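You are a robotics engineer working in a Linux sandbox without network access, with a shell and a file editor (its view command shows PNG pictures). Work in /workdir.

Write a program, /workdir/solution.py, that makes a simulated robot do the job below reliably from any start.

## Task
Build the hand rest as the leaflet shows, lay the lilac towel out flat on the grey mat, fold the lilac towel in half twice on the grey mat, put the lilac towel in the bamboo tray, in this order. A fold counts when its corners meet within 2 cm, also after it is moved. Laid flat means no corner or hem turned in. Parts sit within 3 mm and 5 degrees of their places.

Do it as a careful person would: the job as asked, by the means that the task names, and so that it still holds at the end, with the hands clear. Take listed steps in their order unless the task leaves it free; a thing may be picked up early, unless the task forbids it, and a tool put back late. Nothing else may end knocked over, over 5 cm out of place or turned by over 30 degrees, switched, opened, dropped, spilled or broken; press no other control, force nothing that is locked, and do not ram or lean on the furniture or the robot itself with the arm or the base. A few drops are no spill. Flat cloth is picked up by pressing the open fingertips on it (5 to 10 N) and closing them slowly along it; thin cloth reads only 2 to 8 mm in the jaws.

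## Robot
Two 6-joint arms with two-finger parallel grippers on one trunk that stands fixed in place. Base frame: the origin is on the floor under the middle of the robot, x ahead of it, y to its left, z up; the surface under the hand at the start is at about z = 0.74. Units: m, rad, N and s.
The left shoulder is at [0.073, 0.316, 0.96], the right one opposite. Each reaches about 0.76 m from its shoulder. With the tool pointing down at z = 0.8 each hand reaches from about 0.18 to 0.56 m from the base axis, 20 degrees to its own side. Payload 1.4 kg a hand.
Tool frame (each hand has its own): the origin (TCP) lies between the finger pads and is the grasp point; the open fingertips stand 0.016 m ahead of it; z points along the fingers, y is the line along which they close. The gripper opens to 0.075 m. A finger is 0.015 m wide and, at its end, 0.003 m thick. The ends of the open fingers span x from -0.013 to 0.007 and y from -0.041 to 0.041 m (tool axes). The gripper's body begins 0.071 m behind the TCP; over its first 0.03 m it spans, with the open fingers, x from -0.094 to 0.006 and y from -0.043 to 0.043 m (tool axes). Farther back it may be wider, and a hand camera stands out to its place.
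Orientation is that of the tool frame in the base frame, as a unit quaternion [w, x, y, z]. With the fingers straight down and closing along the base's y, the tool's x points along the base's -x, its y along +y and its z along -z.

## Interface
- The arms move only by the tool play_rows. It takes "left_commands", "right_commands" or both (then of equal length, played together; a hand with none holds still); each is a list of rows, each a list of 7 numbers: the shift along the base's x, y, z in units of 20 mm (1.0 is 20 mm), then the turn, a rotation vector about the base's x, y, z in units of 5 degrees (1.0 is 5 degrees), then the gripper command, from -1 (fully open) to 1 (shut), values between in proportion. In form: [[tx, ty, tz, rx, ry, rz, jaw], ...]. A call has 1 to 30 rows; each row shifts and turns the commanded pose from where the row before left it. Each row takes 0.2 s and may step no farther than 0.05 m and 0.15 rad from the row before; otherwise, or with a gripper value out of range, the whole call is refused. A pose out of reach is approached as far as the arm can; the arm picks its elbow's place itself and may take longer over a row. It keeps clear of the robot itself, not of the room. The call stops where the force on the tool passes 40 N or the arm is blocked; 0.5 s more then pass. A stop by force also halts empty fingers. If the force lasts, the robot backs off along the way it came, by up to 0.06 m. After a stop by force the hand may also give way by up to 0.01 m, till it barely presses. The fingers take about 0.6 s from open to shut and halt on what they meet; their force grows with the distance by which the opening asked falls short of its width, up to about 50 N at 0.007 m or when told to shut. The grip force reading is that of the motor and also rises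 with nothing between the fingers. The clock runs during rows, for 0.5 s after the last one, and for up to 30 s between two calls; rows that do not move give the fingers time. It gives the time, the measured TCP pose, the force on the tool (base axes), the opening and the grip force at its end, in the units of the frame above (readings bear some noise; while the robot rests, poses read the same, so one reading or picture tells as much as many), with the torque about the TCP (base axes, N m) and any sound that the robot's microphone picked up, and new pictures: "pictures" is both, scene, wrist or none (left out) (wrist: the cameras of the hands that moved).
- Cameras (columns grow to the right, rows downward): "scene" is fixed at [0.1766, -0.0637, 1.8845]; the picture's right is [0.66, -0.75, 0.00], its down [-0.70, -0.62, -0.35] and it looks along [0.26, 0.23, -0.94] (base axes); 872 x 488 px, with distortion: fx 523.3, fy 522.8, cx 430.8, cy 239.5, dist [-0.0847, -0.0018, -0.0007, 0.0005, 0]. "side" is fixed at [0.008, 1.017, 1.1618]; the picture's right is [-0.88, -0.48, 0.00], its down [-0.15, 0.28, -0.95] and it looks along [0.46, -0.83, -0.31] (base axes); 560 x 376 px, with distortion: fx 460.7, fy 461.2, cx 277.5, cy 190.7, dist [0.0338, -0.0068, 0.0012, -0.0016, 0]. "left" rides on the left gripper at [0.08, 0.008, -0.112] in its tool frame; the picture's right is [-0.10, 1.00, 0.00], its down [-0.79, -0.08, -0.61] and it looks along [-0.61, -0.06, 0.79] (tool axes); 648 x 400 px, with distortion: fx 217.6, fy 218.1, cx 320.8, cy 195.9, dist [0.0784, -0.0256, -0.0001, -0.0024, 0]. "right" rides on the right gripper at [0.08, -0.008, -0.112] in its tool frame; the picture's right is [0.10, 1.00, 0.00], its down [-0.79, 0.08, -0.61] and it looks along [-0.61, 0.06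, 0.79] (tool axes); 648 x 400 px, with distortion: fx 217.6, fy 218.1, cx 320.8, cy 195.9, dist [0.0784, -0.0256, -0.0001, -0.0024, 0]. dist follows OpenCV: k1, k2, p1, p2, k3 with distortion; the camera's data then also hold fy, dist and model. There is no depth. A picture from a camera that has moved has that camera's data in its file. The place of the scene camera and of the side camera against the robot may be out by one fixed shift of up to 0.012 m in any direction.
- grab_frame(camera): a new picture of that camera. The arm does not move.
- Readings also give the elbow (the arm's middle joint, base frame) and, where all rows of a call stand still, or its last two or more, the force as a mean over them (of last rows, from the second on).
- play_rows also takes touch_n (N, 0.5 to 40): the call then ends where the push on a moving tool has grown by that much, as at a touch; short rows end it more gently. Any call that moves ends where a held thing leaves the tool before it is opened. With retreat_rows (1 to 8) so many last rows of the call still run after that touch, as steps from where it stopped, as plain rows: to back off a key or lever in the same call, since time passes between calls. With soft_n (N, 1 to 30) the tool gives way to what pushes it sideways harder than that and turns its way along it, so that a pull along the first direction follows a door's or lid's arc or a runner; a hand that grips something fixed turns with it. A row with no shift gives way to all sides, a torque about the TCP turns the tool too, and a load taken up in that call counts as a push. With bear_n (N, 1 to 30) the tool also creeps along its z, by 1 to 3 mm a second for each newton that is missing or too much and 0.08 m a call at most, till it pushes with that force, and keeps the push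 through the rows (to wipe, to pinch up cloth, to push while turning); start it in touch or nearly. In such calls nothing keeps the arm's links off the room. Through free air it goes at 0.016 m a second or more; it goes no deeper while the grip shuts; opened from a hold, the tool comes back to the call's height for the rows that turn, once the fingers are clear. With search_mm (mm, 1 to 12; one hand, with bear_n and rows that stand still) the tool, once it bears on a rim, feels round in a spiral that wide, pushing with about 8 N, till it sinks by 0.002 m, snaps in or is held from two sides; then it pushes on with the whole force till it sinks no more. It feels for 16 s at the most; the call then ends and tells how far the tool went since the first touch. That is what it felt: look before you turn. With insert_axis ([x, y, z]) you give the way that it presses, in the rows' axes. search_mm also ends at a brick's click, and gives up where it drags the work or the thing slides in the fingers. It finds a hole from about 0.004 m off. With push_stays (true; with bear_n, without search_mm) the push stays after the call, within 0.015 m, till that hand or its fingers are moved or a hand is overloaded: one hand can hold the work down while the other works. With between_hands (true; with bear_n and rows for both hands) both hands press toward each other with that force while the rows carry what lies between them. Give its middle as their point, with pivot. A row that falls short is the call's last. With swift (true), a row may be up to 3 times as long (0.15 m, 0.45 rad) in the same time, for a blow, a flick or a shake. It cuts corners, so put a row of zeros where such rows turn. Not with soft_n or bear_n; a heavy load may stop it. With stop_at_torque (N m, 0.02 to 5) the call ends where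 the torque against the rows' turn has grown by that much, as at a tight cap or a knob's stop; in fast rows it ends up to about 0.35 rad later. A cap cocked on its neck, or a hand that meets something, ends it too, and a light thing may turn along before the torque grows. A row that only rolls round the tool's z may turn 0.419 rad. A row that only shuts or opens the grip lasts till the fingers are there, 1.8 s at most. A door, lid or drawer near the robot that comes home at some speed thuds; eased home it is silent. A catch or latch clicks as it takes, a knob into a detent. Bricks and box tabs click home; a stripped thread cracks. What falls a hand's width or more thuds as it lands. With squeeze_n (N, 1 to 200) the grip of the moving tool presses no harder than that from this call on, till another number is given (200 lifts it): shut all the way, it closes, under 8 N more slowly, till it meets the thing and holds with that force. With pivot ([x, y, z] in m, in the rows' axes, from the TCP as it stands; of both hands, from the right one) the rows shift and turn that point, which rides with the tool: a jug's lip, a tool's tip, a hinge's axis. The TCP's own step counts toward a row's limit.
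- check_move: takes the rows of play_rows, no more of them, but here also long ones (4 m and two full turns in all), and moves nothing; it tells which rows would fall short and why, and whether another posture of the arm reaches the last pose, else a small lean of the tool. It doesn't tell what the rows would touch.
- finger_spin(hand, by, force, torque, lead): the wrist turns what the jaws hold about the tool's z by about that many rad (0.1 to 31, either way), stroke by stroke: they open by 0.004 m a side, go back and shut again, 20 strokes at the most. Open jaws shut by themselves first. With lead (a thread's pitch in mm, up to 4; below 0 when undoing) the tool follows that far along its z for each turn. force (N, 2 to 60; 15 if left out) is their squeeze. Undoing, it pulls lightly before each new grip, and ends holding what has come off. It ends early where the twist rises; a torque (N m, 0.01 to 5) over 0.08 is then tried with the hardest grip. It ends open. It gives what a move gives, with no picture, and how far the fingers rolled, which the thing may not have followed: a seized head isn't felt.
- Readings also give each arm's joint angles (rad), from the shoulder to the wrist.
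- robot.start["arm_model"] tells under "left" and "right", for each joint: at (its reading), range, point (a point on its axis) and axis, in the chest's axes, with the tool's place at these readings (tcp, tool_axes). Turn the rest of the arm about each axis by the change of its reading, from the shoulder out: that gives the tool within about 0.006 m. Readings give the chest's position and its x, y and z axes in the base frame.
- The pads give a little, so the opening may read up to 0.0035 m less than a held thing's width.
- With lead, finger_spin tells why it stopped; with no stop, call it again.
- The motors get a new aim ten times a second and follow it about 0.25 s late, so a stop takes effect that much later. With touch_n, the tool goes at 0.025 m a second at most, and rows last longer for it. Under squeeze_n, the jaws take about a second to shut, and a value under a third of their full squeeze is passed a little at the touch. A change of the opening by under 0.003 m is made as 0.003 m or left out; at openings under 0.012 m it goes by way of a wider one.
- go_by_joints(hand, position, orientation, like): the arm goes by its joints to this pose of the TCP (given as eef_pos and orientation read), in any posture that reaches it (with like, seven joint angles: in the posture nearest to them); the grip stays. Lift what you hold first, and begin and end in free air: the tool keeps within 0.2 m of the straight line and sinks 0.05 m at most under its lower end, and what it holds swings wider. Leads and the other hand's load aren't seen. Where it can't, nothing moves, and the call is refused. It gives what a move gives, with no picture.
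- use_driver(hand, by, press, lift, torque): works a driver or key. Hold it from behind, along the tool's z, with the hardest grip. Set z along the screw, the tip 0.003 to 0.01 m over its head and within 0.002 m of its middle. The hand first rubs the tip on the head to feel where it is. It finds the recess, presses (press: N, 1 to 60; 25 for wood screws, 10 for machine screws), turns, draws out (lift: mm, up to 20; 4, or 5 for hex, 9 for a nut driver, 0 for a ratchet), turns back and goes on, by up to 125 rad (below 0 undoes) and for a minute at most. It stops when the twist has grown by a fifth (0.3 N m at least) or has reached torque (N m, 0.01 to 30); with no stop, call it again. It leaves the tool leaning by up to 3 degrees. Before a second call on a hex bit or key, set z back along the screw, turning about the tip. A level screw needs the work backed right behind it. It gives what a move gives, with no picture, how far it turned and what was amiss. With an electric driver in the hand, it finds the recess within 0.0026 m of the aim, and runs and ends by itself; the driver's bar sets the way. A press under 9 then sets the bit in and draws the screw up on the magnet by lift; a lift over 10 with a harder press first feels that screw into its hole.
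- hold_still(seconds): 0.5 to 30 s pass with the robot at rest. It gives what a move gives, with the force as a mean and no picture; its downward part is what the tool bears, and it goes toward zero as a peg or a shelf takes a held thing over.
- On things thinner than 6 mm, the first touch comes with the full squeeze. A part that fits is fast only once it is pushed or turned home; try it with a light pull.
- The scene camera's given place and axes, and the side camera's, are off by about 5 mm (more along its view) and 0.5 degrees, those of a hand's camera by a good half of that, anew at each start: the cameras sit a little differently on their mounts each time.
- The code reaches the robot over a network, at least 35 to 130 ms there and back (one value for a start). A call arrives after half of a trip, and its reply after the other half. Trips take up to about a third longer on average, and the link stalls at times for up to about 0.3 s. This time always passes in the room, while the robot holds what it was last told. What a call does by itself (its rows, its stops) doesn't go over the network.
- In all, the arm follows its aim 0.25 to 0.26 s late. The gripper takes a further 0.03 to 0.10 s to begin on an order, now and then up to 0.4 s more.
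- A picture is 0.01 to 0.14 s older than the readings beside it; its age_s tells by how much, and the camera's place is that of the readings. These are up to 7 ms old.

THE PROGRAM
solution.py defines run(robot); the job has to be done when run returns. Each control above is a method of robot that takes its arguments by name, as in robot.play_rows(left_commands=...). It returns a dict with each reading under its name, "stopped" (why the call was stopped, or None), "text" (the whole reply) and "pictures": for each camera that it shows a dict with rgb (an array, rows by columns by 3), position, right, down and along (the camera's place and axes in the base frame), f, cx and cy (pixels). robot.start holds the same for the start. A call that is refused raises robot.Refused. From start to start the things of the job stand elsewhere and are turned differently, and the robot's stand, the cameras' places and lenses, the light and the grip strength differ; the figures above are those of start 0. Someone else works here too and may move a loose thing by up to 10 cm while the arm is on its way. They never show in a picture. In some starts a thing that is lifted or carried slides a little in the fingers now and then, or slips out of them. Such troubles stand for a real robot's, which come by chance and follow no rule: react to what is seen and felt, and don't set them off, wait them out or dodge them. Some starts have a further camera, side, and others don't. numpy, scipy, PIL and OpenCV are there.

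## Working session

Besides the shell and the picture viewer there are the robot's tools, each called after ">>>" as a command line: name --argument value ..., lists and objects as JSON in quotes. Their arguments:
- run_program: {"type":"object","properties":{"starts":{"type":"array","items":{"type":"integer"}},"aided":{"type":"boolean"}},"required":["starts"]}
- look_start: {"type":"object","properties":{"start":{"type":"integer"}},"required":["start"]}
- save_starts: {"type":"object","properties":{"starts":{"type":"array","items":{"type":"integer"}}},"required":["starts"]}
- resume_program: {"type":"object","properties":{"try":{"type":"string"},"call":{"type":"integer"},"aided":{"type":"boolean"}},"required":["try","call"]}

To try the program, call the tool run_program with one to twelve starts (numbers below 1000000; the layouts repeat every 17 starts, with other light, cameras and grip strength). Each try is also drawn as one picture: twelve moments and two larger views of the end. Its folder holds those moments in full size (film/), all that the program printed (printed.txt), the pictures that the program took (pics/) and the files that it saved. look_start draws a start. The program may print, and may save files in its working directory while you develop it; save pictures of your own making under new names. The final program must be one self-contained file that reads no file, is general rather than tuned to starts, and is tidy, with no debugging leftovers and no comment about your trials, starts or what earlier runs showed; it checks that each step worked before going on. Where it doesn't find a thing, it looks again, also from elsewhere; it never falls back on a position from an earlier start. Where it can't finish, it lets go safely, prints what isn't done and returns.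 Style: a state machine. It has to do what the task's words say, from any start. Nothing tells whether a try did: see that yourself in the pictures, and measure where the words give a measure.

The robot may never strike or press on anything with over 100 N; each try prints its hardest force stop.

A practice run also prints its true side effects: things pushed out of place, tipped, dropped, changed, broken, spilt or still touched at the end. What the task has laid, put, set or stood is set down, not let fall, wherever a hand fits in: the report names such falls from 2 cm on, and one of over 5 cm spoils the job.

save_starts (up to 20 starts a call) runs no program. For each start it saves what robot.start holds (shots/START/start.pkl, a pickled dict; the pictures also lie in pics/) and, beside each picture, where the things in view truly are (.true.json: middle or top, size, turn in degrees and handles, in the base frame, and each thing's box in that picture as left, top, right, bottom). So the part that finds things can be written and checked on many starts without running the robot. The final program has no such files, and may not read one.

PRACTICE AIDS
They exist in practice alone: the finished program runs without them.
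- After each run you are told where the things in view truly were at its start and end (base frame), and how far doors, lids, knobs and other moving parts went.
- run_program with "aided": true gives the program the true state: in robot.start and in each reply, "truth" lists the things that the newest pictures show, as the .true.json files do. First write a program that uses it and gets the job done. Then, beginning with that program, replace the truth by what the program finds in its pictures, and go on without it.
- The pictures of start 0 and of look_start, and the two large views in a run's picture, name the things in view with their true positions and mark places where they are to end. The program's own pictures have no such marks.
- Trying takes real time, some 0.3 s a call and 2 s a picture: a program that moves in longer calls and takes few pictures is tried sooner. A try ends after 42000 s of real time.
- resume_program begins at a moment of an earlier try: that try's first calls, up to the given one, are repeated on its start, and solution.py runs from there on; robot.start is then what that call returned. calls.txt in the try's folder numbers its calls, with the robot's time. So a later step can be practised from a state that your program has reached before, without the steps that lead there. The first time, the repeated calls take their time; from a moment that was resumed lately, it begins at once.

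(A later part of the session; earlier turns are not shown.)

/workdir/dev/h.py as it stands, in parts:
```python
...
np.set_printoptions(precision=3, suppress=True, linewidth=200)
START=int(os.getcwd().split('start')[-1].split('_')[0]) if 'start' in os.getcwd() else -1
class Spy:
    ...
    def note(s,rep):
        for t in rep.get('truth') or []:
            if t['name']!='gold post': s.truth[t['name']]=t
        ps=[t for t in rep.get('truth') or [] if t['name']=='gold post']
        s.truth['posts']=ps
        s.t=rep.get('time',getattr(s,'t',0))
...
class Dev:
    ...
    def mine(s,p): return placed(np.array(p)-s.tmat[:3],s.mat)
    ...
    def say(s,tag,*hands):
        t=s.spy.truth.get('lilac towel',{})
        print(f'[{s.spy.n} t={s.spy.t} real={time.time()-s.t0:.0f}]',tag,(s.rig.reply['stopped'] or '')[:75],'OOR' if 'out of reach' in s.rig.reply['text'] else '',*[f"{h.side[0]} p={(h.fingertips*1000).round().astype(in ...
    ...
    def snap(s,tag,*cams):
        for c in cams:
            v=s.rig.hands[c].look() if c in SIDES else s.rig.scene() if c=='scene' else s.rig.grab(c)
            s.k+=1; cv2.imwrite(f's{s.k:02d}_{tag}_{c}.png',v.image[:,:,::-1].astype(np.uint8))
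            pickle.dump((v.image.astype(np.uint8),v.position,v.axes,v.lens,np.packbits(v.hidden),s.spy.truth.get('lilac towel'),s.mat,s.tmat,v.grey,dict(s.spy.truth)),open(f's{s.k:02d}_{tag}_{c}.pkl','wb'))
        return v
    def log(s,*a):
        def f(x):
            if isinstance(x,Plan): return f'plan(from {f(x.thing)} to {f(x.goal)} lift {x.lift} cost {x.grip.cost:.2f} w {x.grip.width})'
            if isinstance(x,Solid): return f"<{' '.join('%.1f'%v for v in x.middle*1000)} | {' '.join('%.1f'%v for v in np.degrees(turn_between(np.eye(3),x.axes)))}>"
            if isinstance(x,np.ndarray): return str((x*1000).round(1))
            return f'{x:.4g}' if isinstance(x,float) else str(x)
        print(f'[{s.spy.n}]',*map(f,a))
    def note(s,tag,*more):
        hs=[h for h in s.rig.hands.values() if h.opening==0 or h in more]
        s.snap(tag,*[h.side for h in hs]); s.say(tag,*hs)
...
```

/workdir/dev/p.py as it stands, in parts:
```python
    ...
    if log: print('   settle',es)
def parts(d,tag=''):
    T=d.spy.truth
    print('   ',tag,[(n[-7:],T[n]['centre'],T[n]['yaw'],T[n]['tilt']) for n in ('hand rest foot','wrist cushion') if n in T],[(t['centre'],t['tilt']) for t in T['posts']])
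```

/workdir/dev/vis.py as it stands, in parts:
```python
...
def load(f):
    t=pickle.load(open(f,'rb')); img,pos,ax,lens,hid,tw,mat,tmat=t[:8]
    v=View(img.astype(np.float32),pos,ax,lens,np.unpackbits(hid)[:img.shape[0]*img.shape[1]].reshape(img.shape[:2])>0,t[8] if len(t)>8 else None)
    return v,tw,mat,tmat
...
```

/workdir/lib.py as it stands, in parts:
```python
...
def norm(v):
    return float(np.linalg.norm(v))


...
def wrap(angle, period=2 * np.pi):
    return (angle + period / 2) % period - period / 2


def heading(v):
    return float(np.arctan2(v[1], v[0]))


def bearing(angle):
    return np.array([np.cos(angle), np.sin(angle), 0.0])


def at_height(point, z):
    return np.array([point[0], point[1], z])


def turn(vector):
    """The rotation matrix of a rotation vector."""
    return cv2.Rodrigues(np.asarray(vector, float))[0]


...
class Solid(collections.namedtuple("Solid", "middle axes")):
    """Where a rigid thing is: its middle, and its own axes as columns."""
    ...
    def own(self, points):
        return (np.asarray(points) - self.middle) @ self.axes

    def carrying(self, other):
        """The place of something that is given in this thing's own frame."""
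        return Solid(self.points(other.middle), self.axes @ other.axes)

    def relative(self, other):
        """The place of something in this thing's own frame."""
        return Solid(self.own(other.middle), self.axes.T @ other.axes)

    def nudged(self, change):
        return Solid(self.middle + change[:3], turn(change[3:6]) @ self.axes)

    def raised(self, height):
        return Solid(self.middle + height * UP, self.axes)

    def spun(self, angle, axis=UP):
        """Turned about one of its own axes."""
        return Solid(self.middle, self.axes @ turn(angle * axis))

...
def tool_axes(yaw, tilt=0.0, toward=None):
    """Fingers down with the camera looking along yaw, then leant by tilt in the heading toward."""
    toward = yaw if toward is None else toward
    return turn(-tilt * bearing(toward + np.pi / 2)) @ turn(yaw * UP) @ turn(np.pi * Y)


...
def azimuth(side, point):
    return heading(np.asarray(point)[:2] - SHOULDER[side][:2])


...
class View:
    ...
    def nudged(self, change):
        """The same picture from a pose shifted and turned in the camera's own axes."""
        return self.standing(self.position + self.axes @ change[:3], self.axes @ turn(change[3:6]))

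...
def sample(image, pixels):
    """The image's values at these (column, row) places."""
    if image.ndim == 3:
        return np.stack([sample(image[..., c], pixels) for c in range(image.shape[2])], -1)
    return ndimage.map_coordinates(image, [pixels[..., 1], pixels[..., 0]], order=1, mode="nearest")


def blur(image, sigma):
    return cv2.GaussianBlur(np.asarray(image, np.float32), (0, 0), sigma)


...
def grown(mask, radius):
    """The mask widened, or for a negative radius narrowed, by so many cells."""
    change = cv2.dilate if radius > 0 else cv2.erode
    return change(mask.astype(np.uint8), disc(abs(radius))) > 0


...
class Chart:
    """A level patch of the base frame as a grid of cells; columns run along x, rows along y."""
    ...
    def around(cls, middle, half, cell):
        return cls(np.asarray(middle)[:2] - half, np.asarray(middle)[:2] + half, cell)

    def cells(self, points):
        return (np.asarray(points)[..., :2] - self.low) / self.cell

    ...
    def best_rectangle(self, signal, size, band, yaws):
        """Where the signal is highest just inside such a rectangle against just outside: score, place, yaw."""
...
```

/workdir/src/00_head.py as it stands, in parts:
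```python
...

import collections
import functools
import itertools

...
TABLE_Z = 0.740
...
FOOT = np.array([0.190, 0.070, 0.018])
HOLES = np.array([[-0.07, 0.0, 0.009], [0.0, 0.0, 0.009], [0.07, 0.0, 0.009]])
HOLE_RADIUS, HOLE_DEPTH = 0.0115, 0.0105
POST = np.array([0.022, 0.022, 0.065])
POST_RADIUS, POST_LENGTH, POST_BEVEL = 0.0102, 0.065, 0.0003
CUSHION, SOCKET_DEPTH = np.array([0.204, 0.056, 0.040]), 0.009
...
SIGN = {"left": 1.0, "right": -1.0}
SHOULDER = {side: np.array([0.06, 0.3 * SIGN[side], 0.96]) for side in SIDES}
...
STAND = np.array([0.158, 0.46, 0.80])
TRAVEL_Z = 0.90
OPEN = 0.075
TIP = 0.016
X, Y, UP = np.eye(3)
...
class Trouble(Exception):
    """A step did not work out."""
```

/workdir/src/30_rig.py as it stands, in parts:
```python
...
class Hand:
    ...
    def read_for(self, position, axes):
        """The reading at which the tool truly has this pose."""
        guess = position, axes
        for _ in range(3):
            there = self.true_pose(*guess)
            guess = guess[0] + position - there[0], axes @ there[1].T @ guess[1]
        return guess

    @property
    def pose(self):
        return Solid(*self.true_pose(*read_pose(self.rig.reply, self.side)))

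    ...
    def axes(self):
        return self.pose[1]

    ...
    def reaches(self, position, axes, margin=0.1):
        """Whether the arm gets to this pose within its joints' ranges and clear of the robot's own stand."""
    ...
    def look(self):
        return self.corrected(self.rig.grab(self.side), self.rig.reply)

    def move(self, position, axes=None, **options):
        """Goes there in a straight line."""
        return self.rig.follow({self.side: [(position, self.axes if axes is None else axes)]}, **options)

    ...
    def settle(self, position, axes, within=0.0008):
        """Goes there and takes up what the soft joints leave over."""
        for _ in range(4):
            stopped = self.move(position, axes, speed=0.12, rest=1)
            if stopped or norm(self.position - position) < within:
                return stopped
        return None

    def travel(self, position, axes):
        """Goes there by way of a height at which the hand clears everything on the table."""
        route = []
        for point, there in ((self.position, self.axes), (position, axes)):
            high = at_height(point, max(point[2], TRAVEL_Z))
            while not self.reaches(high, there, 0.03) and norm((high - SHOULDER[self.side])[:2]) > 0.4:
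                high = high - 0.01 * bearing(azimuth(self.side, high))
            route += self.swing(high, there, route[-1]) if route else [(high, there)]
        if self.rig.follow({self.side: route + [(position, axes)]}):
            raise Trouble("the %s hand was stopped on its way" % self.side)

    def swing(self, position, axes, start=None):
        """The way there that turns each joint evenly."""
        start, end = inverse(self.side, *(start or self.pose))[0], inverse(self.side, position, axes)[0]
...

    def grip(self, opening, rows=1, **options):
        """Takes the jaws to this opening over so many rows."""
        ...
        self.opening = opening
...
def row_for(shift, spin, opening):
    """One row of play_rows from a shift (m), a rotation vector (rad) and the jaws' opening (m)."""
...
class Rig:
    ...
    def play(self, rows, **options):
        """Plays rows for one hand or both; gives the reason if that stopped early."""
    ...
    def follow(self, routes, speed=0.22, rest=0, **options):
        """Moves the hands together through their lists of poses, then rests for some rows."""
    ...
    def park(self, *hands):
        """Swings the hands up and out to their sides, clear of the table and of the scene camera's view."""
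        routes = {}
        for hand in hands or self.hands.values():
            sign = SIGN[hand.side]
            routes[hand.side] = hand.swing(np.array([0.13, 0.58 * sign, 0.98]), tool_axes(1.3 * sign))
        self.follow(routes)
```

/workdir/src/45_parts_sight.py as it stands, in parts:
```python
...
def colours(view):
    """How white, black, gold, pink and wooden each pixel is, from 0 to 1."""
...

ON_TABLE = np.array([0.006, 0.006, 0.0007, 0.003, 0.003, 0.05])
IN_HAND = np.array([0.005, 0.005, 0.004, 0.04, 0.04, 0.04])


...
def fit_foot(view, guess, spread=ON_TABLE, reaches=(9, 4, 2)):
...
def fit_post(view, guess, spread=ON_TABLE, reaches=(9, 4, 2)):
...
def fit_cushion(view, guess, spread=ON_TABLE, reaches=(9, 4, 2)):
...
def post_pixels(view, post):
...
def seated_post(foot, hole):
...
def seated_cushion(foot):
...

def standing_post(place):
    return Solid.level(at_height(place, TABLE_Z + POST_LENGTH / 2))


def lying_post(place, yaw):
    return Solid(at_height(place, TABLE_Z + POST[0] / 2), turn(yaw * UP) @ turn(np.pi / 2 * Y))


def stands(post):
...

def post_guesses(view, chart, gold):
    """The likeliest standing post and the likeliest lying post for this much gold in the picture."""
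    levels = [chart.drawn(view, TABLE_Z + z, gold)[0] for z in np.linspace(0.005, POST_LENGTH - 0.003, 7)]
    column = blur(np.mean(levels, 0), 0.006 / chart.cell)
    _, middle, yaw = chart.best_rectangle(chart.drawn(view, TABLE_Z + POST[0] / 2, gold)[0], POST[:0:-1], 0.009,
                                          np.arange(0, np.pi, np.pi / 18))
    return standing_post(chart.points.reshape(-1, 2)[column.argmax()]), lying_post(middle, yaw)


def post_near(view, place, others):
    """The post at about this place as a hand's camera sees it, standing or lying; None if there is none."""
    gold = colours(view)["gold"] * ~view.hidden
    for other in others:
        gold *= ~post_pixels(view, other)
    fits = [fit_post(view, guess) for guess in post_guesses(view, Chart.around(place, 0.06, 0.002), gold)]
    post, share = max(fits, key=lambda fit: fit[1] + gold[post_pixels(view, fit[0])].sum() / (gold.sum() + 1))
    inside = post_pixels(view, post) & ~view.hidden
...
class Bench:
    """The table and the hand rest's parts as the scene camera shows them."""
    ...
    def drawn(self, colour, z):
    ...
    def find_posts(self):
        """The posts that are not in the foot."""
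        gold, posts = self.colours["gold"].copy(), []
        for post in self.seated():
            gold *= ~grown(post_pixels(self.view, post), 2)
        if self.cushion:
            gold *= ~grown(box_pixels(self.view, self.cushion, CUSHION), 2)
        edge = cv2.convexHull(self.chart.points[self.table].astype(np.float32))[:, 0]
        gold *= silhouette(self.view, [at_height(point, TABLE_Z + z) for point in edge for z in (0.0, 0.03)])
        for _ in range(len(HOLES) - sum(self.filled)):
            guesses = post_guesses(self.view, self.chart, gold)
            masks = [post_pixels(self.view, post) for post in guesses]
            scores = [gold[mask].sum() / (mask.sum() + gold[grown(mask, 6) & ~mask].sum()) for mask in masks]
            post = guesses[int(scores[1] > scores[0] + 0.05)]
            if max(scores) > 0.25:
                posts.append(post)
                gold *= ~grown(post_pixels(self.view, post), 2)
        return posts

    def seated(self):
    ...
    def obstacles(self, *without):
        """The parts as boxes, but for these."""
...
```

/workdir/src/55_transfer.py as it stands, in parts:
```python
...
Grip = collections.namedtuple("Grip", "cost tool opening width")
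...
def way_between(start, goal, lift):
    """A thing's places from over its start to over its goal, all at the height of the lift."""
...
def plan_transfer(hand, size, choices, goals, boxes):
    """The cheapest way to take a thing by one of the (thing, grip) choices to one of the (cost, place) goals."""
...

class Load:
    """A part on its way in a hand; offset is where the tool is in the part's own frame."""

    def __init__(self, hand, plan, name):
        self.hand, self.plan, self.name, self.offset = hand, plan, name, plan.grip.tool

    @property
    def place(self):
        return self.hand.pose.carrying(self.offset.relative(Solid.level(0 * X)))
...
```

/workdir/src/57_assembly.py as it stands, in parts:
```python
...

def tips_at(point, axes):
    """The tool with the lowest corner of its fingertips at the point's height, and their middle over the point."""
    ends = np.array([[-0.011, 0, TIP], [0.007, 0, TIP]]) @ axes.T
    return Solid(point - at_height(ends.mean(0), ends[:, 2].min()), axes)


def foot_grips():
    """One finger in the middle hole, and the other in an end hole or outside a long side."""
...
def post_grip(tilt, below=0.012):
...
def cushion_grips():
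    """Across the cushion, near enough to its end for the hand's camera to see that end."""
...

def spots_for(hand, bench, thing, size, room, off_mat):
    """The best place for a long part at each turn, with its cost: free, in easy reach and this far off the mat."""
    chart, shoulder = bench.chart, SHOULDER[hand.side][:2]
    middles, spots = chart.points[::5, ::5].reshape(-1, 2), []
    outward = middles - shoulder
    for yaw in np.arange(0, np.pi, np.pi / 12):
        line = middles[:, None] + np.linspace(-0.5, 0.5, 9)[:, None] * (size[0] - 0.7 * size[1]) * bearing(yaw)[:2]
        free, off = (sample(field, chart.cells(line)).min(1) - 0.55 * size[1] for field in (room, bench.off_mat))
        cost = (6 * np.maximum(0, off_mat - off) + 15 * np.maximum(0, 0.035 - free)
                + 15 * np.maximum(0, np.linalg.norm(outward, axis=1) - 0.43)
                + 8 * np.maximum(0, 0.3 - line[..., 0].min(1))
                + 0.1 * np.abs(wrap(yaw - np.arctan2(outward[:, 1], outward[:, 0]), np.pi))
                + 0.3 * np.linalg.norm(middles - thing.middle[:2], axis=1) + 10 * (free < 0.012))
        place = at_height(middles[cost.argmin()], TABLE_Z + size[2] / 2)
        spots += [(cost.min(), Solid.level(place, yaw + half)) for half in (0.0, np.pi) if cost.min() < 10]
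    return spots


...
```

```bash
cd /workdir && python3 - <<'EOF'
import re
def sub(f,a,b):
    s=open(f).read(); assert a in s,(f,a); open(f,'w').write(s.replace(a,b))
# --- rig: rise
sub('src/30_rig.py','''    def travel(self, position, axes):
        """Goes there by way of a height at which the hand clears everything on the table."""
        route = []
        for point, there in ((self.position, self.axes), (position, axes)):
            high = at_height(point, max(point[2], TRAVEL_Z))
            while not self.reaches(high, there, 0.03) and norm((high - SHOULDER[self.side])[:2]) > 0.4:
                high = high - 0.01 * bearing(azimuth(self.side, high))
            route += self.swing(high, there, route[-1]) if route else [(high, there)]
        if self.rig.follow({self.side: route + [(position, axes)]}):
            raise Trouble("the %s hand was stopped on its way" % self.side)
''','''    def over(self, position, axes):
        """The way up from a pose to where the hand clears everything, drawn in as far as the arm's reach asks."""
        way = [(position, axes)]
        for z in np.linspace(position[2], TRAVEL_Z, 4)[1:] if position[2] < TRAVEL_Z - 0.01 else []:
            position = at_height(position, z)
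            while not self.reaches(position, axes, 0.05) and norm((position - SHOULDER[self.side])[:2]) > 0.36:
                position = position - 0.005 * bearing(azimuth(self.side, position))
            way.append((position, axes))
        return way

    def way_to(self, position, axes):
        """Up, across and down to the pose."""
        up, down = self.over(*self.pose), self.over(position, axes)[::-1]
        return up[1:] + self.swing(*down[0], up[-1]) + down[1:]

    def travel(self, position, axes):
        if self.rig.follow({self.side: self.way_to(position, axes)}):
            raise Trouble("the %s hand was stopped on its way" % self.side)
''')
sub('src/30_rig.py','''        routes = {}
        for hand in hands or self.hands.values():
            sign = SIGN[hand.side]
            routes[hand.side] = hand.swing(np.array([0.13, 0.58 * sign, 0.98]), tool_axes(1.3 * sign))
        self.follow(routes)''','''        for _ in range(3):
            places = {hand: (PARK * [1, SIGN[hand.side], 1], tool_axes(1.3 * SIGN[hand.side]))
                      for hand in hands or self.hands.values()}
            routes = {hand.side: hand.way_to(*place) for hand, place in places.items()
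                      if norm(hand.position - place[0]) > 0.04}
            if not routes or not self.follow(routes):
                return''')
sub('src/00_head.py','TRAVEL_Z = 0.90\n','PARK = np.array([0.13, 0.58, 0.98])\nTRAVEL_Z = 0.90\n')
sub('src/45_parts_sight.py','''ON_TABLE = np.array([0.006, 0.006, 0.0007, 0.003, 0.003, 0.05])
IN_HAND = np.array([0.005, 0.005, 0.004, 0.04, 0.04, 0.04])
''','''# How far a part may be from a guess at its place: shift (m) and turn (rad).
ON_TABLE = np.array([0.006, 0.006, 0.0003, 0.002, 0.002, 0.05])
IN_HAND = np.array([0.004, 0.004, 0.0001, 0.004, 0.004, 0.03])
''')
sub('src/45_parts_sight.py','''def standing_post(place):
    return Solid.level(at_height(place, TABLE_Z + POST_LENGTH / 2))


def lying_post(place, yaw):
    return Solid(at_height(place, TABLE_Z + POST[0] / 2), turn(yaw * UP) @ turn(np.pi / 2 * Y))
''','''def standing_post(place, level=TABLE_Z):
    return Solid.level(at_height(place, level + POST_LENGTH / 2))


def lying_post(place, yaw, level=TABLE_Z):
    return Solid(at_height(place, level + POST[0] / 2), turn(yaw * UP) @ turn(np.pi / 2 * Y))
''')
sub('src/45_parts_sight.py','''def post_guesses(view, chart, gold):
    """The likeliest standing post and the likeliest lying post for this much gold in the picture."""
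    levels = [chart.drawn(view, TABLE_Z + z, gold)[0] for z in np.linspace(0.005, POST_LENGTH - 0.003, 7)]
    column = blur(np.mean(levels, 0), 0.006 / chart.cell)
    _, middle, yaw = chart.best_rectangle(chart.drawn(view, TABLE_Z + POST[0] / 2, gold)[0], POST[:0:-1], 0.009,
                                          np.arange(0, np.pi, np.pi / 18))
    return standing_post(chart.points.reshape(-1, 2)[column.argmax()]), lying_post(middle, yaw)


def post_near(view, place, others):
    """The post at about this place as a hand's camera sees it, standing or lying; None if there is none."""
    gold = colours(view)["gold"] * ~view.hidden
    for other in others:
        gold *= ~post_pixels(view, other)
    fits = [fit_post(view, guess) for guess in post_guesses(view, Chart.around(place, 0.06, 0.002), gold)]
''','''def post_guesses(view, chart, gold, level=TABLE_Z):
    """The likeliest standing post and the likeliest lying post on this level, from the gold in the picture."""
    slices = [chart.drawn(view, level + z, gold)[0] for z in np.linspace(0.005, POST_LENGTH - 0.003, 7)]
    column = blur(np.mean(slices, 0), 0.006 / chart.cell)
    _, middle, yaw = chart.best_rectangle(chart.drawn(view, level + POST[0] / 2, gold)[0], POST[:0:-1], 0.009,
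                                          np.arange(0, np.pi, np.pi / 18))
    return standing_post(chart.points.reshape(-1, 2)[column.argmax()], level), lying_post(middle, yaw, level)


def post_near(view, guess, others):
    """The post at about this place as a hand's camera sees it, standing or lying; None if there is none."""
    gold = colours(view)["gold"] * ~view.hidden
    for other in others:
        gold *= ~post_pixels(view, other)
    level = guess.middle[2] - POST[2 if stands(guess) else 0] / 2
    fits = [fit_post(view, post) for post in post_guesses(view, Chart.around(guess.middle, 0.06, 0.002), gold, level)]
''')
sub('src/45_parts_sight.py','''                posts.append(post)
                gold *= ~grown(post_pixels(self.view, post), 2)
        return posts
''','''                posts.append(self.resting(post))
                gold *= ~grown(post_pixels(self.view, post), 2)
        return posts

    def resting(self, post):
        """A post that seems to be inside the foot is on top of it, nearer to the camera."""
        if self.foot is None or np.any(np.abs(self.foot.own(post.middle)[:2]) > FOOT[:2] / 2 + 0.005):
            return post
        ray = self.view.position - post.middle
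        return Solid(post.middle + ray * FOOT[2] / ray[2], post.axes)
''')
EOF
cat > /tmp/new55.py <<'EOF'
class Load:
    """A part on its way in a hand; offset is where the tool is in the part's own frame."""

    def __init__(self, hand, plan, name):
        self.hand, self.plan, self.name, self.offset = hand, plan, name, plan.grip.tool
        self.origin = plan.thing

    def __enter__(self):
        return self

    def __exit__(self, kind, *_):
        """Whatever went wrong, a part that is still in the hand is set down where it was taken."""
        if kind and self.hand.opening == 0.0:
            with contextlib.suppress(Trouble):
                self.check()
                self.go([self.place.raised(0.02)] + way_between(self.origin, self.plan.goal, self.plan.lift)[::-1],
                        speed=0.12)
                self.lower(self.origin, 0.01)
            self.release()

    @property
    def place(self):
        return self.hand.pose.carrying(self.offset.relative(Solid.level(0 * X)))

    def seen_at(self, place):
        self.offset = place.relative(self.hand.pose)

    def check(self):
        if abs(self.hand.width - self.plan.grip.width) > 0.008:
            raise Trouble("the %s is not in the hand" % self.name)

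    def hover(self, height):
        """Stands the open hand over the part, and gives its camera's picture."""
        self.hand.opening = self.plan.grip.opening
        self.hand.travel(*self.plan.thing.raised(height).carrying(self.offset))
        return self.hand.look()

    def take(self, thing, height, squeeze):
        """Goes down round the part from just above it and closes the jaws."""
        hand, tool = self.hand, thing.carrying(self.offset)
        hand.settle(*tool.raised(height))
        for _ in range(2):
            hand.move(*tool, touch_n=5)
            if hand.position[2] < tool.middle[2] + 0.003:
                break
        if hand.position[2] > tool.middle[2] + 0.006:
            raise Trouble("the fingers met something over the %s" % self.name)
        hand.grip(0.0, squeeze_n=squeeze)
        hand.rig.note("took")
        self.origin = thing
        self.check()

    def go(self, places, **options):
        stopped = self.hand.rig.follow({self.hand.side: [place.carrying(self.offset) for place in places]}, **options)
        self.check()
        return stopped

    def carry(self, goal):
        """Lifts the part and takes it to over its goal."""
        way = way_between(self.plan.thing, goal, self.plan.lift)
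        shift = at_height(self.place.middle - way[0].middle, 0.0)
        way = [step.nudged(np.r_[shift * share, 0, 0, 0]) for step, share in zip(way, np.linspace(1, 0, len(way)))]
        if self.go(way[:1], speed=0.1) or self.go(way[1:], speed=0.15):
            raise Trouble("the %s was stopped on its way" % self.name)

    def lower(self, goal, height):
        """Lowers the part from this height over its goal till it touches; gives how far above the goal that is."""
        self.hand.settle(*goal.raised(height).carrying(self.offset))
        self.go([goal.raised(-0.01)], touch_n=4)
        return self.place.middle[2] - goal.middle[2]

    def press(self, goal, force, **options):
        """Pushes the part down with this force; gives how far above its goal it then is."""
        self.hand.rig.play({self.hand.side: [row_for(0 * X, 0 * X, 0.0)] * 6}, bear_n=force, insert_axis=[0, 0, -1],
                           **options)
        self.check()
        return self.place.middle[2] - goal.middle[2]

    def release(self):
        self.hand.grip(min(self.plan.grip.opening - 0.002, self.plan.grip.width + 0.018), rows=4)
        self.hand.rig.follow({self.hand.side: self.hand.over(*self.hand.pose)[:3]}, speed=0.12)
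EOF
python3 - <<'EOF'
s=open('/workdir/src/55_transfer.py').read()
s=s[:s.index('class Load:')]+open('/tmp/new55.py').read()
open('/workdir/src/55_transfer.py','w').write(s)
s=open('/workdir/src/00_head.py').read().replace('import collections\n','import collections\nimport contextlib\n'); open('/workdir/src/00_head.py','w').write(s)
s=open('/workdir/src/57_assembly.py').read()
s=s[:s.index('def spots_for')]+'''def spot_costs(hand, bench, middles, yaw, size, room, off_mat):
    """What speaks against these places for a long part: little room, a long reach, or being near the mat."""
    outward = middles - SHOULDER[hand.side][:2]
    line = middles[:, None] + np.linspace(-0.5, 0.5, 9)[:, None] * (size[0] - 0.7 * size[1]) * bearing(yaw)[:2]
    free, off = (sample(field, bench.chart.cells(line)).min(1) - 0.55 * size[1] for field in (room, bench.off_mat))
    return (8 * np.maximum(0, off_mat - off) + 15 * np.maximum(0, 0.03 - free) + 10 * (free < 0.012)
            + 15 * np.maximum(0, np.linalg.norm(outward, axis=1) - 0.43) + 8 * np.maximum(0, 0.3 - line[..., 0].min(1))
            + 0.1 * np.abs(wrap(yaw - np.arctan2(outward[:, 1], outward[:, 0]), np.pi)))


def spots_for(hand, bench, thing, size, room, off_mat):
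    """The best free place for a long part at each turn, with its cost."""
    middles, spots = bench.chart.points[::5, ::5].reshape(-1, 2), []
    for yaw in np.arange(0, np.pi, np.pi / 12):
        cost = spot_costs(hand, bench, middles, yaw, size, room, off_mat)
        cost += 0.3 * np.linalg.norm(middles - thing.middle[:2], axis=1)
        place = at_height(middles[cost.argmin()], TABLE_Z + size[2] / 2)
        spots += [(cost.min(), Solid.level(place, yaw + half)) for half in (0.0, np.pi) if cost.min() < 10]
    return spots


def foot_spots(hand, bench, *gone):
    return spots_for(hand, bench, bench.foot, FOOT, bench.room((bench.foot, FOOT), *gone), OFF_MAT)


def foot_costs(hand, bench):
    """The costs of building where the foot is, at its best place, and at its best place with the cushion gone."""
    here = spot_costs(hand, bench, bench.foot.middle[None, :2], bench.foot.yaw, FOOT, np.ones(bench.chart.shape), OFF_MAT)
    return [here[0]] + [min([cost for cost, _ in foot_spots(hand, bench, *gone)], default=10.0)
                        for gone in ([], [(bench.cushion, CUSHION)])]


def place_foot(hand, bench):
    """Sets the foot down where the hand rest can be built and will be out of the towel's way."""
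    plan = plan_transfer(hand, FOOT, [(bench.foot, grip) for grip in foot_grips()], foot_spots(hand, bench),
                         bench.obstacles(bench.foot))
    if plan is None:
        raise Trouble("there is no way to move the foot")
    with Load(hand, plan, "foot") as load:
        foot, share = fit_foot(load.hover(0.035), plan.thing, ROUGHLY)
        hand.rig.log("foot", foot, share, plan)
        if share < 0.5:
            raise Trouble("the foot is not where it was")
        load.take(foot, 0.016, 45)
        load.seen_at(foot)
        load.carry(plan.goal)
        load.lower(plan.goal, 0.008)
        load.release()


def take_post(load, bench, post):
    """Looks at the post again from above and takes it."""
    seen = post_near(load.hover(0.05), post, [other for other in bench.posts + bench.seated() if other is not post])
    load.hand.rig.log("post", seen, load.plan)
    if seen is None or stands(seen) != stands(post) or norm(seen.middle - post.middle) > 0.015:
        raise Trouble("the post is not where it was")
    twist = 0.0 if stands(post) else wrap(heading(seen.axes[:, 2]) - heading(post.axes[:, 2]), np.pi)
    seen = Solid(seen.middle, turn(twist * UP) @ load.plan.thing.axes)
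    load.take(seen, 0.034, 40)
    load.seen_at(seen)


def standing_grips(hand, post):
    radial = azimuth(hand.side, post.middle)
    return [(post.spun(radial + spin), post_grip(tilt)._replace(cost=tilt + 0.05 * abs(wrap(spin))))
            for spin in SPINS for tilt in np.arange(0.0, 0.65, 0.1)]


def lying_grips(post):
    """Across a lying post by either end, with the tool leaning along it one way or the other."""
    for half, tilt in itertools.product((0.0, np.pi), np.arange(-0.65, 0.8, 0.05)):
        thing = Solid(post.middle, turn(half * UP) @ post.axes)
        lying = lying_post(post.middle[:2], 0.0, post.middle[2] - POST[0] / 2)
        tool = tips_at(lying.middle + [0.012 * np.sign(-tilt), 0.0, -0.008], tool_axes(0.0, tilt))
        yield thing, Grip(0.3 * abs(tilt), lying.relative(tool), 0.046, 0.021)


def post_spots(hand, bench, post):
    """A few free places for a post that are in easy reach, with their costs."""
    room, points = bench.room((post, POST))[::4, ::4].ravel(), bench.chart.points[::4, ::4].reshape(-1, 2)
    cost = (10 * np.maximum(0, 0.06 - room) + 3 * np.abs(np.linalg.norm(points - SHOULDER[hand.side][:2], axis=1) - 0.37)
            + np.linalg.norm(points - post.middle[:2], axis=1) + 10 * (room < 0.025))
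    for _ in range(8):
        best = cost.argmin()
        if cost[best] < 10:
            yield cost[best], points[best]
        cost = np.where(np.linalg.norm(points - points[best], axis=1) < 0.05, np.inf, cost)


def stand_post_up(hand, bench, post):
    """Stands a fallen post on its end; if it lies badly for that, lays it where that can be done."""
    choices, spots = list(lying_grips(post)), list(post_spots(hand, bench, post))
    upright = [(cost, standing_post(place).spun(spin).spun(half, Y))
               for cost, place in spots for spin in SPINS[::2] for half in (0.0, np.pi)]
    across = [(cost, lying_post(place, azimuth(hand.side, place) + sign * np.pi / 2))
              for cost, place in spots for sign in (1, -1)]
    plan = (plan_transfer(hand, POST, choices, upright, bench.obstacles(post))
            or plan_transfer(hand, POST, choices, across, bench.obstacles(post)))
    if plan is None:
        raise Trouble("there is no way to pick a fallen post up")
    with Load(hand, plan, "post") as load:
        take_post(load, bench, post)
        load.carry(plan.goal)
        load.lower(plan.goal, 0.01)
        hand.rig.note("stood")
        load.release()


def fit_one_post(hand, bench, post):
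    """Takes a standing post and pushes it home in an empty hole."""
    empty = [hole for hole, filled in zip(HOLES, bench.filled) if not filled]
    hole = max(empty, key=lambda hole: norm(bench.foot.points(hole) - post.middle))
    seat = Solid.level(seated_post(bench.foot, hole).middle, azimuth(hand.side, bench.foot.points(hole)))
    plan = plan_transfer(hand, POST, standing_grips(hand, post),
                         [(0.1 * abs(wrap(spin)), seat.spun(spin)) for spin in SPINS], bench.obstacles(post))
    if plan is None:
        raise Trouble("there is no way to take a post to the foot")
    with Load(hand, plan, "post") as load:
        take_post(load, bench, post)
        load.carry(plan.goal.raised(HOLE_DEPTH))
        foot, seat = bench.foot, plan.goal
        for _ in range(4):
            load.go([seat.raised(HOLE_DEPTH + 0.014)], speed=0.1, rest=1)
            view = hand.look()
            held, held_share = fit_post(view, load.place, IN_HAND)
            for other in [held] + bench.seated():
                view.hidden = view.hidden | grown(post_pixels(view, other), 2)
            foot, share = fit_foot(view, foot, ROUGHLY)
            hand.rig.log("over", foot, share, load.place.relative(held), held_share)
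            hand.rig.note("over")
            if share < 0.45:
                raise Trouble("the foot is not where it was")
            load.seen_at(Solid(held.middle, load.place.axes))
            seat = Solid(seated_post(foot, hole).middle, seat.axes)
            high = load.lower(seat, HOLE_DEPTH + 0.005)
            hand.rig.log("touched", high)
            high = load.press(seat, 15 if high < HOLE_DEPTH / 2 else 7)
            hand.rig.log("pressed", high, load.place.middle - seat.middle)
            hand.rig.note("pressed")
            if -0.008 < high < 0.004:
                return load.release()
            load.seen_at(load.place.raised(np.clip(HOLE_DEPTH - high, -0.015, 0.0)))
        raise Trouble("the post would not go into its hole")


def plan_cushion(hand, bench, goals):
    """The load of the cushion for one of the goals; a hand that must lean across it rolls it as it closes."""
    choices = [(bench.cushion.spun(half).spun(roll, X).raised(0.03 * abs(roll)),
                grip._replace(cost=grip.cost + 1.5 * abs(roll)))
               for half in (0.0, np.pi) for roll in np.arange(-0.35, 0.36, 0.07) for grip in cushion_grips()]
    plan = plan_transfer(hand, CUSHION, choices, goals, bench.obstacles(bench.cushion))
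    if plan is None:
        raise Trouble("there is no way to move the cushion")
    return Load(hand, plan, "cushion")


def take_cushion(load, bench):
    cushion, share = fit_cushion(load.hover(0.045), bench.cushion)
    load.hand.rig.log("cushion", cushion, share, load.plan)
    if share < 0.5:
        raise Trouble("the cushion is not where it was")
    load.take(cushion.carrying(bench.cushion.relative(load.plan.thing)), 0.04, 35)


def shelve_cushion(hand, bench):
    """Sets the cushion down on the mat for the time being."""
    room = np.where(bench.off_mat < 0.02, bench.room((bench.cushion, CUSHION)), 0.0)
    with plan_cushion(hand, bench, spots_for(hand, bench, bench.cushion, CUSHION, room, -1.0)) as load:
        take_cushion(load, bench)
        load.carry(load.plan.goal)
        load.lower(load.plan.goal, 0.008)
        load.release()


def fit_the_cushion(hand, bench):
    """Takes the cushion and pushes its sockets home over the posts."""
    with plan_cushion(hand, bench, [(0.0, seated_cushion(bench.foot).spun(half)) for half in (0.0, np.pi)]) as load:
        goal = load.plan.goal
        hand.opening = OPEN
        hand.travel(*goal.raised(SOCKET_DEPTH + 0.004).carrying(load.offset))
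        foot, share = fit_foot(hand.look(), bench.foot, ROUGHLY)
        hand.rig.log("foot", foot, share)
        hand.rig.note("foot", hand)
        seat = seated_cushion(foot).carrying(seated_cushion(bench.foot).relative(goal))
        take_cushion(load, bench)
        load.carry(seat.raised(SOCKET_DEPTH))
        for attempt in range(3):
            load.go([seat.raised(SOCKET_DEPTH + 0.008)], speed=0.1, rest=1)
            held, share = fit_cushion(hand.look(), load.place, IN_HAND)
            hand.rig.log("over", load.place.relative(held), share)
            hand.rig.note("over")
            load.seen_at(held)
            high = load.lower(seat, SOCKET_DEPTH + 0.005)
            hand.rig.log("touched", high)
            high = load.press(seat, 15, **({"search_mm": 5} if attempt else {}))
            hand.rig.log("pressed", high, load.place.middle - seat.middle)
            hand.rig.note("pressed")
            if high < 0.004 or attempt == 2:
                return load.release()
'''
s=s.replace('''def tips_at(''','''OFF_MAT = 0.12
SPINS = np.arange(0, 2 * np.pi, np.pi / 10)


def tips_at(''',1)
open('/workdir/src/57_assembly.py','w').write(s)
s=open('/workdir/src/45_parts_sight.py').read()
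s=s.replace('IN_HAND = np','ROUGHLY = np.array([0.006, 0.006, 0.001, 0.005, 0.005, 0.05])\nIN_HAND = np'); open('/workdir/src/45_parts_sight.py','w').write(s)
EOF
cat > dev/a3.py <<'EOF'
def run(robot):
    d=Dev(robot); rig=d.rig; h=rig.left; note=rig.note; moves=0
    def nt(tag,*m): note(tag,*m); parts(d)
    rig.note=nt
    for step in range(10):
        rig.park(); b=Bench(d.snap('b','scene'),d.mat); print('CALL',d.spy.n,b.filled,[int(stands(p)) for p in b.posts]); parts(d)
        try:
            here,best,cleared=foot_costs(h,b) if not any(b.filled) and moves<2 else (0,0,0)
            print('costs',np.round([here,best,cleared],2))
            if cleared<min(here,best)-0.3: shelve_cushion(h,b)
            elif best<here-0.15: place_foot(h,b); moves+=1
            elif not all(b.filled):
                p=min(b.posts,key=lambda p:norm(p.middle-b.foot.middle))
                (fit_one_post if stands(p) else stand_post_up)(h,b,p)
            else:
                fit_the_cushion(h,b); rig.park(); d.snap('end','scene'); parts(d,'END'); return
        except Trouble as e:
            print('TROUBLE',e); d.snap('trouble','left'); d.say('',h)
EOF
python3 - <<'EOF'
s=open('/workdir/dev/h.py').read()
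s=s.replace("START=int(","import builtins\ndef print(*a,**k):\n    with open('log.txt','a') as f: builtins.print(*a,file=f,**k)\nSTART=int(",1)
open('/workdir/dev/h.py','w').write(s)
s=open('/workdir/dev/p.py').read()
s=s[:s.index('def parts')]+'''def parts(d,tag=''):
    T=d.spy.truth; m=lambda t:' '.join('%d'%round(v) for v in d.mine(t['centre'])*1000)
    print('     T',tag,*[f"{n[-7:]}({m(T[n])} y{T[n]['yaw']:.0f} t{T[n]['tilt']})" for n in ('hand rest foot','wrist cushion') if n in T],*[f"({m(t)} t{t['tilt']})" for t in T['posts']])
'''
open('/workdir/dev/p.py','w').write(s)
EOF
./build.sh dev/h.py dev/p.py dev/a3.py
```

```text
1759 solution.py
```

>>> run_program --starts '[7,3,12,4,9]' --aided true

```text
start 7: the program ran to its end; ended at 447 s after 359 calls; force stops 0; side effects: none; picture: runs/025_start7/film.png
truly, at the start (base frame, m): hand rest foot middle [0.443, 0.247, 0.749], turned -165.0 degrees; wrist cushion middle [0.509, 0.427, 0.76], turned 13.0 degrees; gold post middle [0.282, 0.334, 0.772], turned 173.0 degrees; gold post middle [0.312, 0.422, 0.772], turned 31.0 degrees; gold post middle [0.301, 0.253, 0.772], turned -93.0 degrees; lilac towel middle [0.416, -0.357, 0.761], its own corners [[0.507, -0.294, 0.743], [0.453, -0.402, 0.743], [0.451, -0.466, 0.748], [0.314, -0.263, 0.75]], 32% lying open; grey mat top [0.462, 0.0, 0.741], turned -90.0 degrees; tray top [0.627, -0.33, 0.745], turned -90.0 degrees
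truly, at the end (base frame, m): hand rest foot middle [0.413, 0.512, 0.749], turned -165.0 degrees; wrist cushion middle [0.509, 0.427, 0.76], turned 13.0 degrees; gold post middle [0.391, 0.336, 0.773], turned 169.0 degrees; gold post middle [0.481, 0.532, 0.78], turned 34.0 degrees; gold post middle [0.301, 0.253, 0.772], turned -93.0 degrees; lilac towel middle [0.416, -0.357, 0.761], its own corners [[0.507, -0.294, 0.743], [0.453, -0.402, 0.743], [0.451, -0.466, 0.748], [0.314, -0.263, 0.75]], 32% lying open; grey mat top [0.462, 0.0, 0.741], turned -90.0 degrees; tray top [0.627, -0.33, 0.745], turned -90.0 degrees; leaflet middle [0.82, 0.201, 0.873], turned -86.0 degrees

start 3: the program ran to its end; ended at 457 s after 381 calls; force stops 0; side effects: none; picture: runs/025_start3/film.png
truly, at the start (base frame, m): hand rest foot middle [0.641, 0.435, 0.749], turned 78.0 degrees; wrist cushion middle [0.494, 0.513, 0.76], turned 64.0 degrees; gold post middle [0.383, 0.397, 0.772], turned -6.0 degrees; gold post middle [0.342, 0.414, 0.772], turned 12.0 degrees; gold post middle [0.388, 0.564, 0.772], turned -144.0 degrees; lilac towel middle [0.442, -0.239, 0.759], its own corners [[0.511, -0.144, 0.743], [0.48, -0.274, 0.743], [0.515, -0.323, 0.746], [0.297, -0.2, 0.75]], 35% lying open; grey mat top [0.512, 0.1, 0.741], turned -90.0 degrees; tray top [0.677, -0.23, 0.745], turned -90.0 degrees
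truly, at the end (base frame, m): hand rest foot middle [0.439, 0.49, 0.749], turned 179.0 degrees; wrist cushion middle [0.484, 0.254, 0.761], turned 30.0 degrees; gold post middle [0.439, 0.49, 0.78], turned 3.0 degrees; gold post middle [0.341, 0.414, 0.773], turned 12.0 degrees; gold post middle [0.509, 0.49, 0.78], turned -70.0 degrees; lilac towel middle [0.442, -0.239, 0.759], its own corners [[0.511, -0.144, 0.743], [0.48, -0.274, 0.743], [0.515, -0.323, 0.746], [0.297, -0.2, 0.75]], 35% lying open; grey mat top [0.512, 0.1, 0.741], turned -90.0 degrees; tray top [0.677, -0.23, 0.745], turned -90.0 degrees

start 12: the program ran to its end; ended at 246 s after 193 calls; force stops 0; side effects: none; picture: runs/025_start12/film.png
truly, at the start (base frame, m): hand rest foot middle [0.419, 0.344, 0.749], turned 5.0 degrees; wrist cushion middle [0.409, 0.523, 0.76], turned 23.0 degrees; gold post middle [0.406, 0.256, 0.772], turned -168.0 degrees; gold post middle [0.286, 0.349, 0.772], turned -92.0 degrees; gold post middle [0.505, 0.264, 0.772], turned 27.0 degrees; lilac towel middle [0.383, -0.278, 0.759], its own corners [[0.479, -0.212, 0.745], [0.421, -0.321, 0.743], [0.403, -0.403, 0.743], [0.287, -0.179, 0.75]], 36% lying open; grey mat top [0.462, 0.05, 0.741], turned -90.0 degrees; tray top [0.627, -0.28, 0.745], turned -90.0 degrees; bamboo tray middle [0.627, -0.28, 0.752], turned -90.0 degrees
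truly, at the end (base frame, m): hand rest foot middle [0.432, 0.415, 0.749], turned 15.0 degrees; wrist cushion middle [0.409, 0.523, 0.76], turned 23.0 degrees; gold post middle [0.448, 0.249, 0.773], turned -160.0 degrees; gold post middle [0.5, 0.433, 0.78], turned -88.0 degrees; gold post middle [0.505, 0.264, 0.772], turned 27.0 degrees; lilac towel middle [0.383, -0.278, 0.759], its own corners [[0.479, -0.212, 0.745], [0.421, -0.321, 0.743], [0.403, -0.403, 0.743], [0.287, -0.179, 0.75]], 36% lying open; grey mat top [0.462, 0.05, 0.741], turned -90.0 degrees; tray top [0.627, -0.28, 0.745], turned -90.0 degrees; leaflet middle [0.768, 0.362, 0.873], turned -81.0 degrees

start 4: the program ran to its end; ended at 170 s after 123 calls; force stops 0; side effects: none; picture: runs/025_start4/film.png
truly, at the start (base frame, m): hand rest foot middle [0.438, 0.254, 0.749], turned 3.0 degrees; wrist cushion middle [0.497, 0.426, 0.76], turned 62.0 degrees; gold post middle [0.285, 0.263, 0.772], turned -144.0 degrees; gold post middle [0.32, 0.411, 0.772], turned -6.0 degrees; gold post middle [0.262, 0.48, 0.772], turned 33.0 degrees; lilac towel middle [0.353, -0.375, 0.76], its own corners [[0.427, -0.286, 0.743], [0.387, -0.411, 0.743], [0.424, -0.462, 0.746], [0.212, -0.331, 0.751]], 34% lying open; grey mat top [0.412, 0.0, 0.741], turned -90.0 degrees; tray top [0.577, -0.33, 0.745], turned -90.0 degrees; leaflet middle [0.74, 0.274, 0.873], turned -83.0 degrees
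truly, at the end (base frame, m): hand rest foot middle [0.393, 0.56, 0.749], turned 15.0 degrees; wrist cushion middle [0.497, 0.426, 0.76], turned 62.0 degrees; gold post middle [0.286, 0.261, 0.773], turned -145.0 degrees; gold post middle [0.393, 0.561, 0.78], turned 11.0 degrees; gold post middle [0.472, 0.587, 0.78], turned 21.0 degrees; lilac towel middle [0.353, -0.375, 0.76], its own corners [[0.427, -0.286, 0.743], [0.387, -0.411, 0.743], [0.424, -0.462, 0.746], [0.212, -0.331, 0.751]], 34% lying open; grey mat top [0.412, 0.0, 0.741], turned -90.0 degrees; tray top [0.577, -0.33, 0.745], turned -90.0 degrees; leaflet middle [0.74, 0.274, 0.873], turned -83.0 degrees

start 9: the program ran to its end; ended at 402 s after 347 calls; force stops 0; side effects: none; picture: runs/025_start9/film.png
truly, at the start (base frame, m): hand rest foot middle [0.358, 0.209, 0.75], turned -142.0 degrees; wrist cushion middle [0.518, 0.466, 0.76], turned -54.0 degrees; gold post middle [0.486, 0.254, 0.772], turned 67.0 degrees; gold post middle [0.331, 0.426, 0.772], turned -113.0 degrees; gold post middle [0.549, 0.217, 0.772], turned 18.0 degrees; lilac towel middle [0.331, -0.374, 0.76], its own corners [[0.396, -0.282, 0.743], [0.375, -0.415, 0.742], [0.401, -0.467, 0.744], [0.184, -0.339, 0.748]], 37% lying open; grey mat top [0.412, 0.0, 0.741], turned -90.0 degrees; tray top [0.577, -0.33, 0.745], turned -90.0 degrees
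truly, at the end (base frame, m): hand rest foot middle [0.385, 0.345, 0.749], turned 176.0 degrees; wrist cushion middle [0.39, 0.354, 0.807], turned -3.0 degrees; gold post middle [0.316, 0.35, 0.78], turned 85.0 degrees; gold post middle [0.444, 0.318, 0.769], turned 154.0 degrees; gold post middle [0.37, 0.325, 0.769], turned 142.0 degrees; lilac towel middle [0.331, -0.374, 0.76], its own corners [[0.396, -0.282, 0.743], [0.375, -0.415, 0.742], [0.401, -0.467, 0.744], [0.184, -0.339, 0.748]], 37% lying open; grey mat top [0.412, 0.0, 0.741], turned -90.0 degrees; tray top [0.577, -0.33, 0.745], turned -90.0 degrees
```

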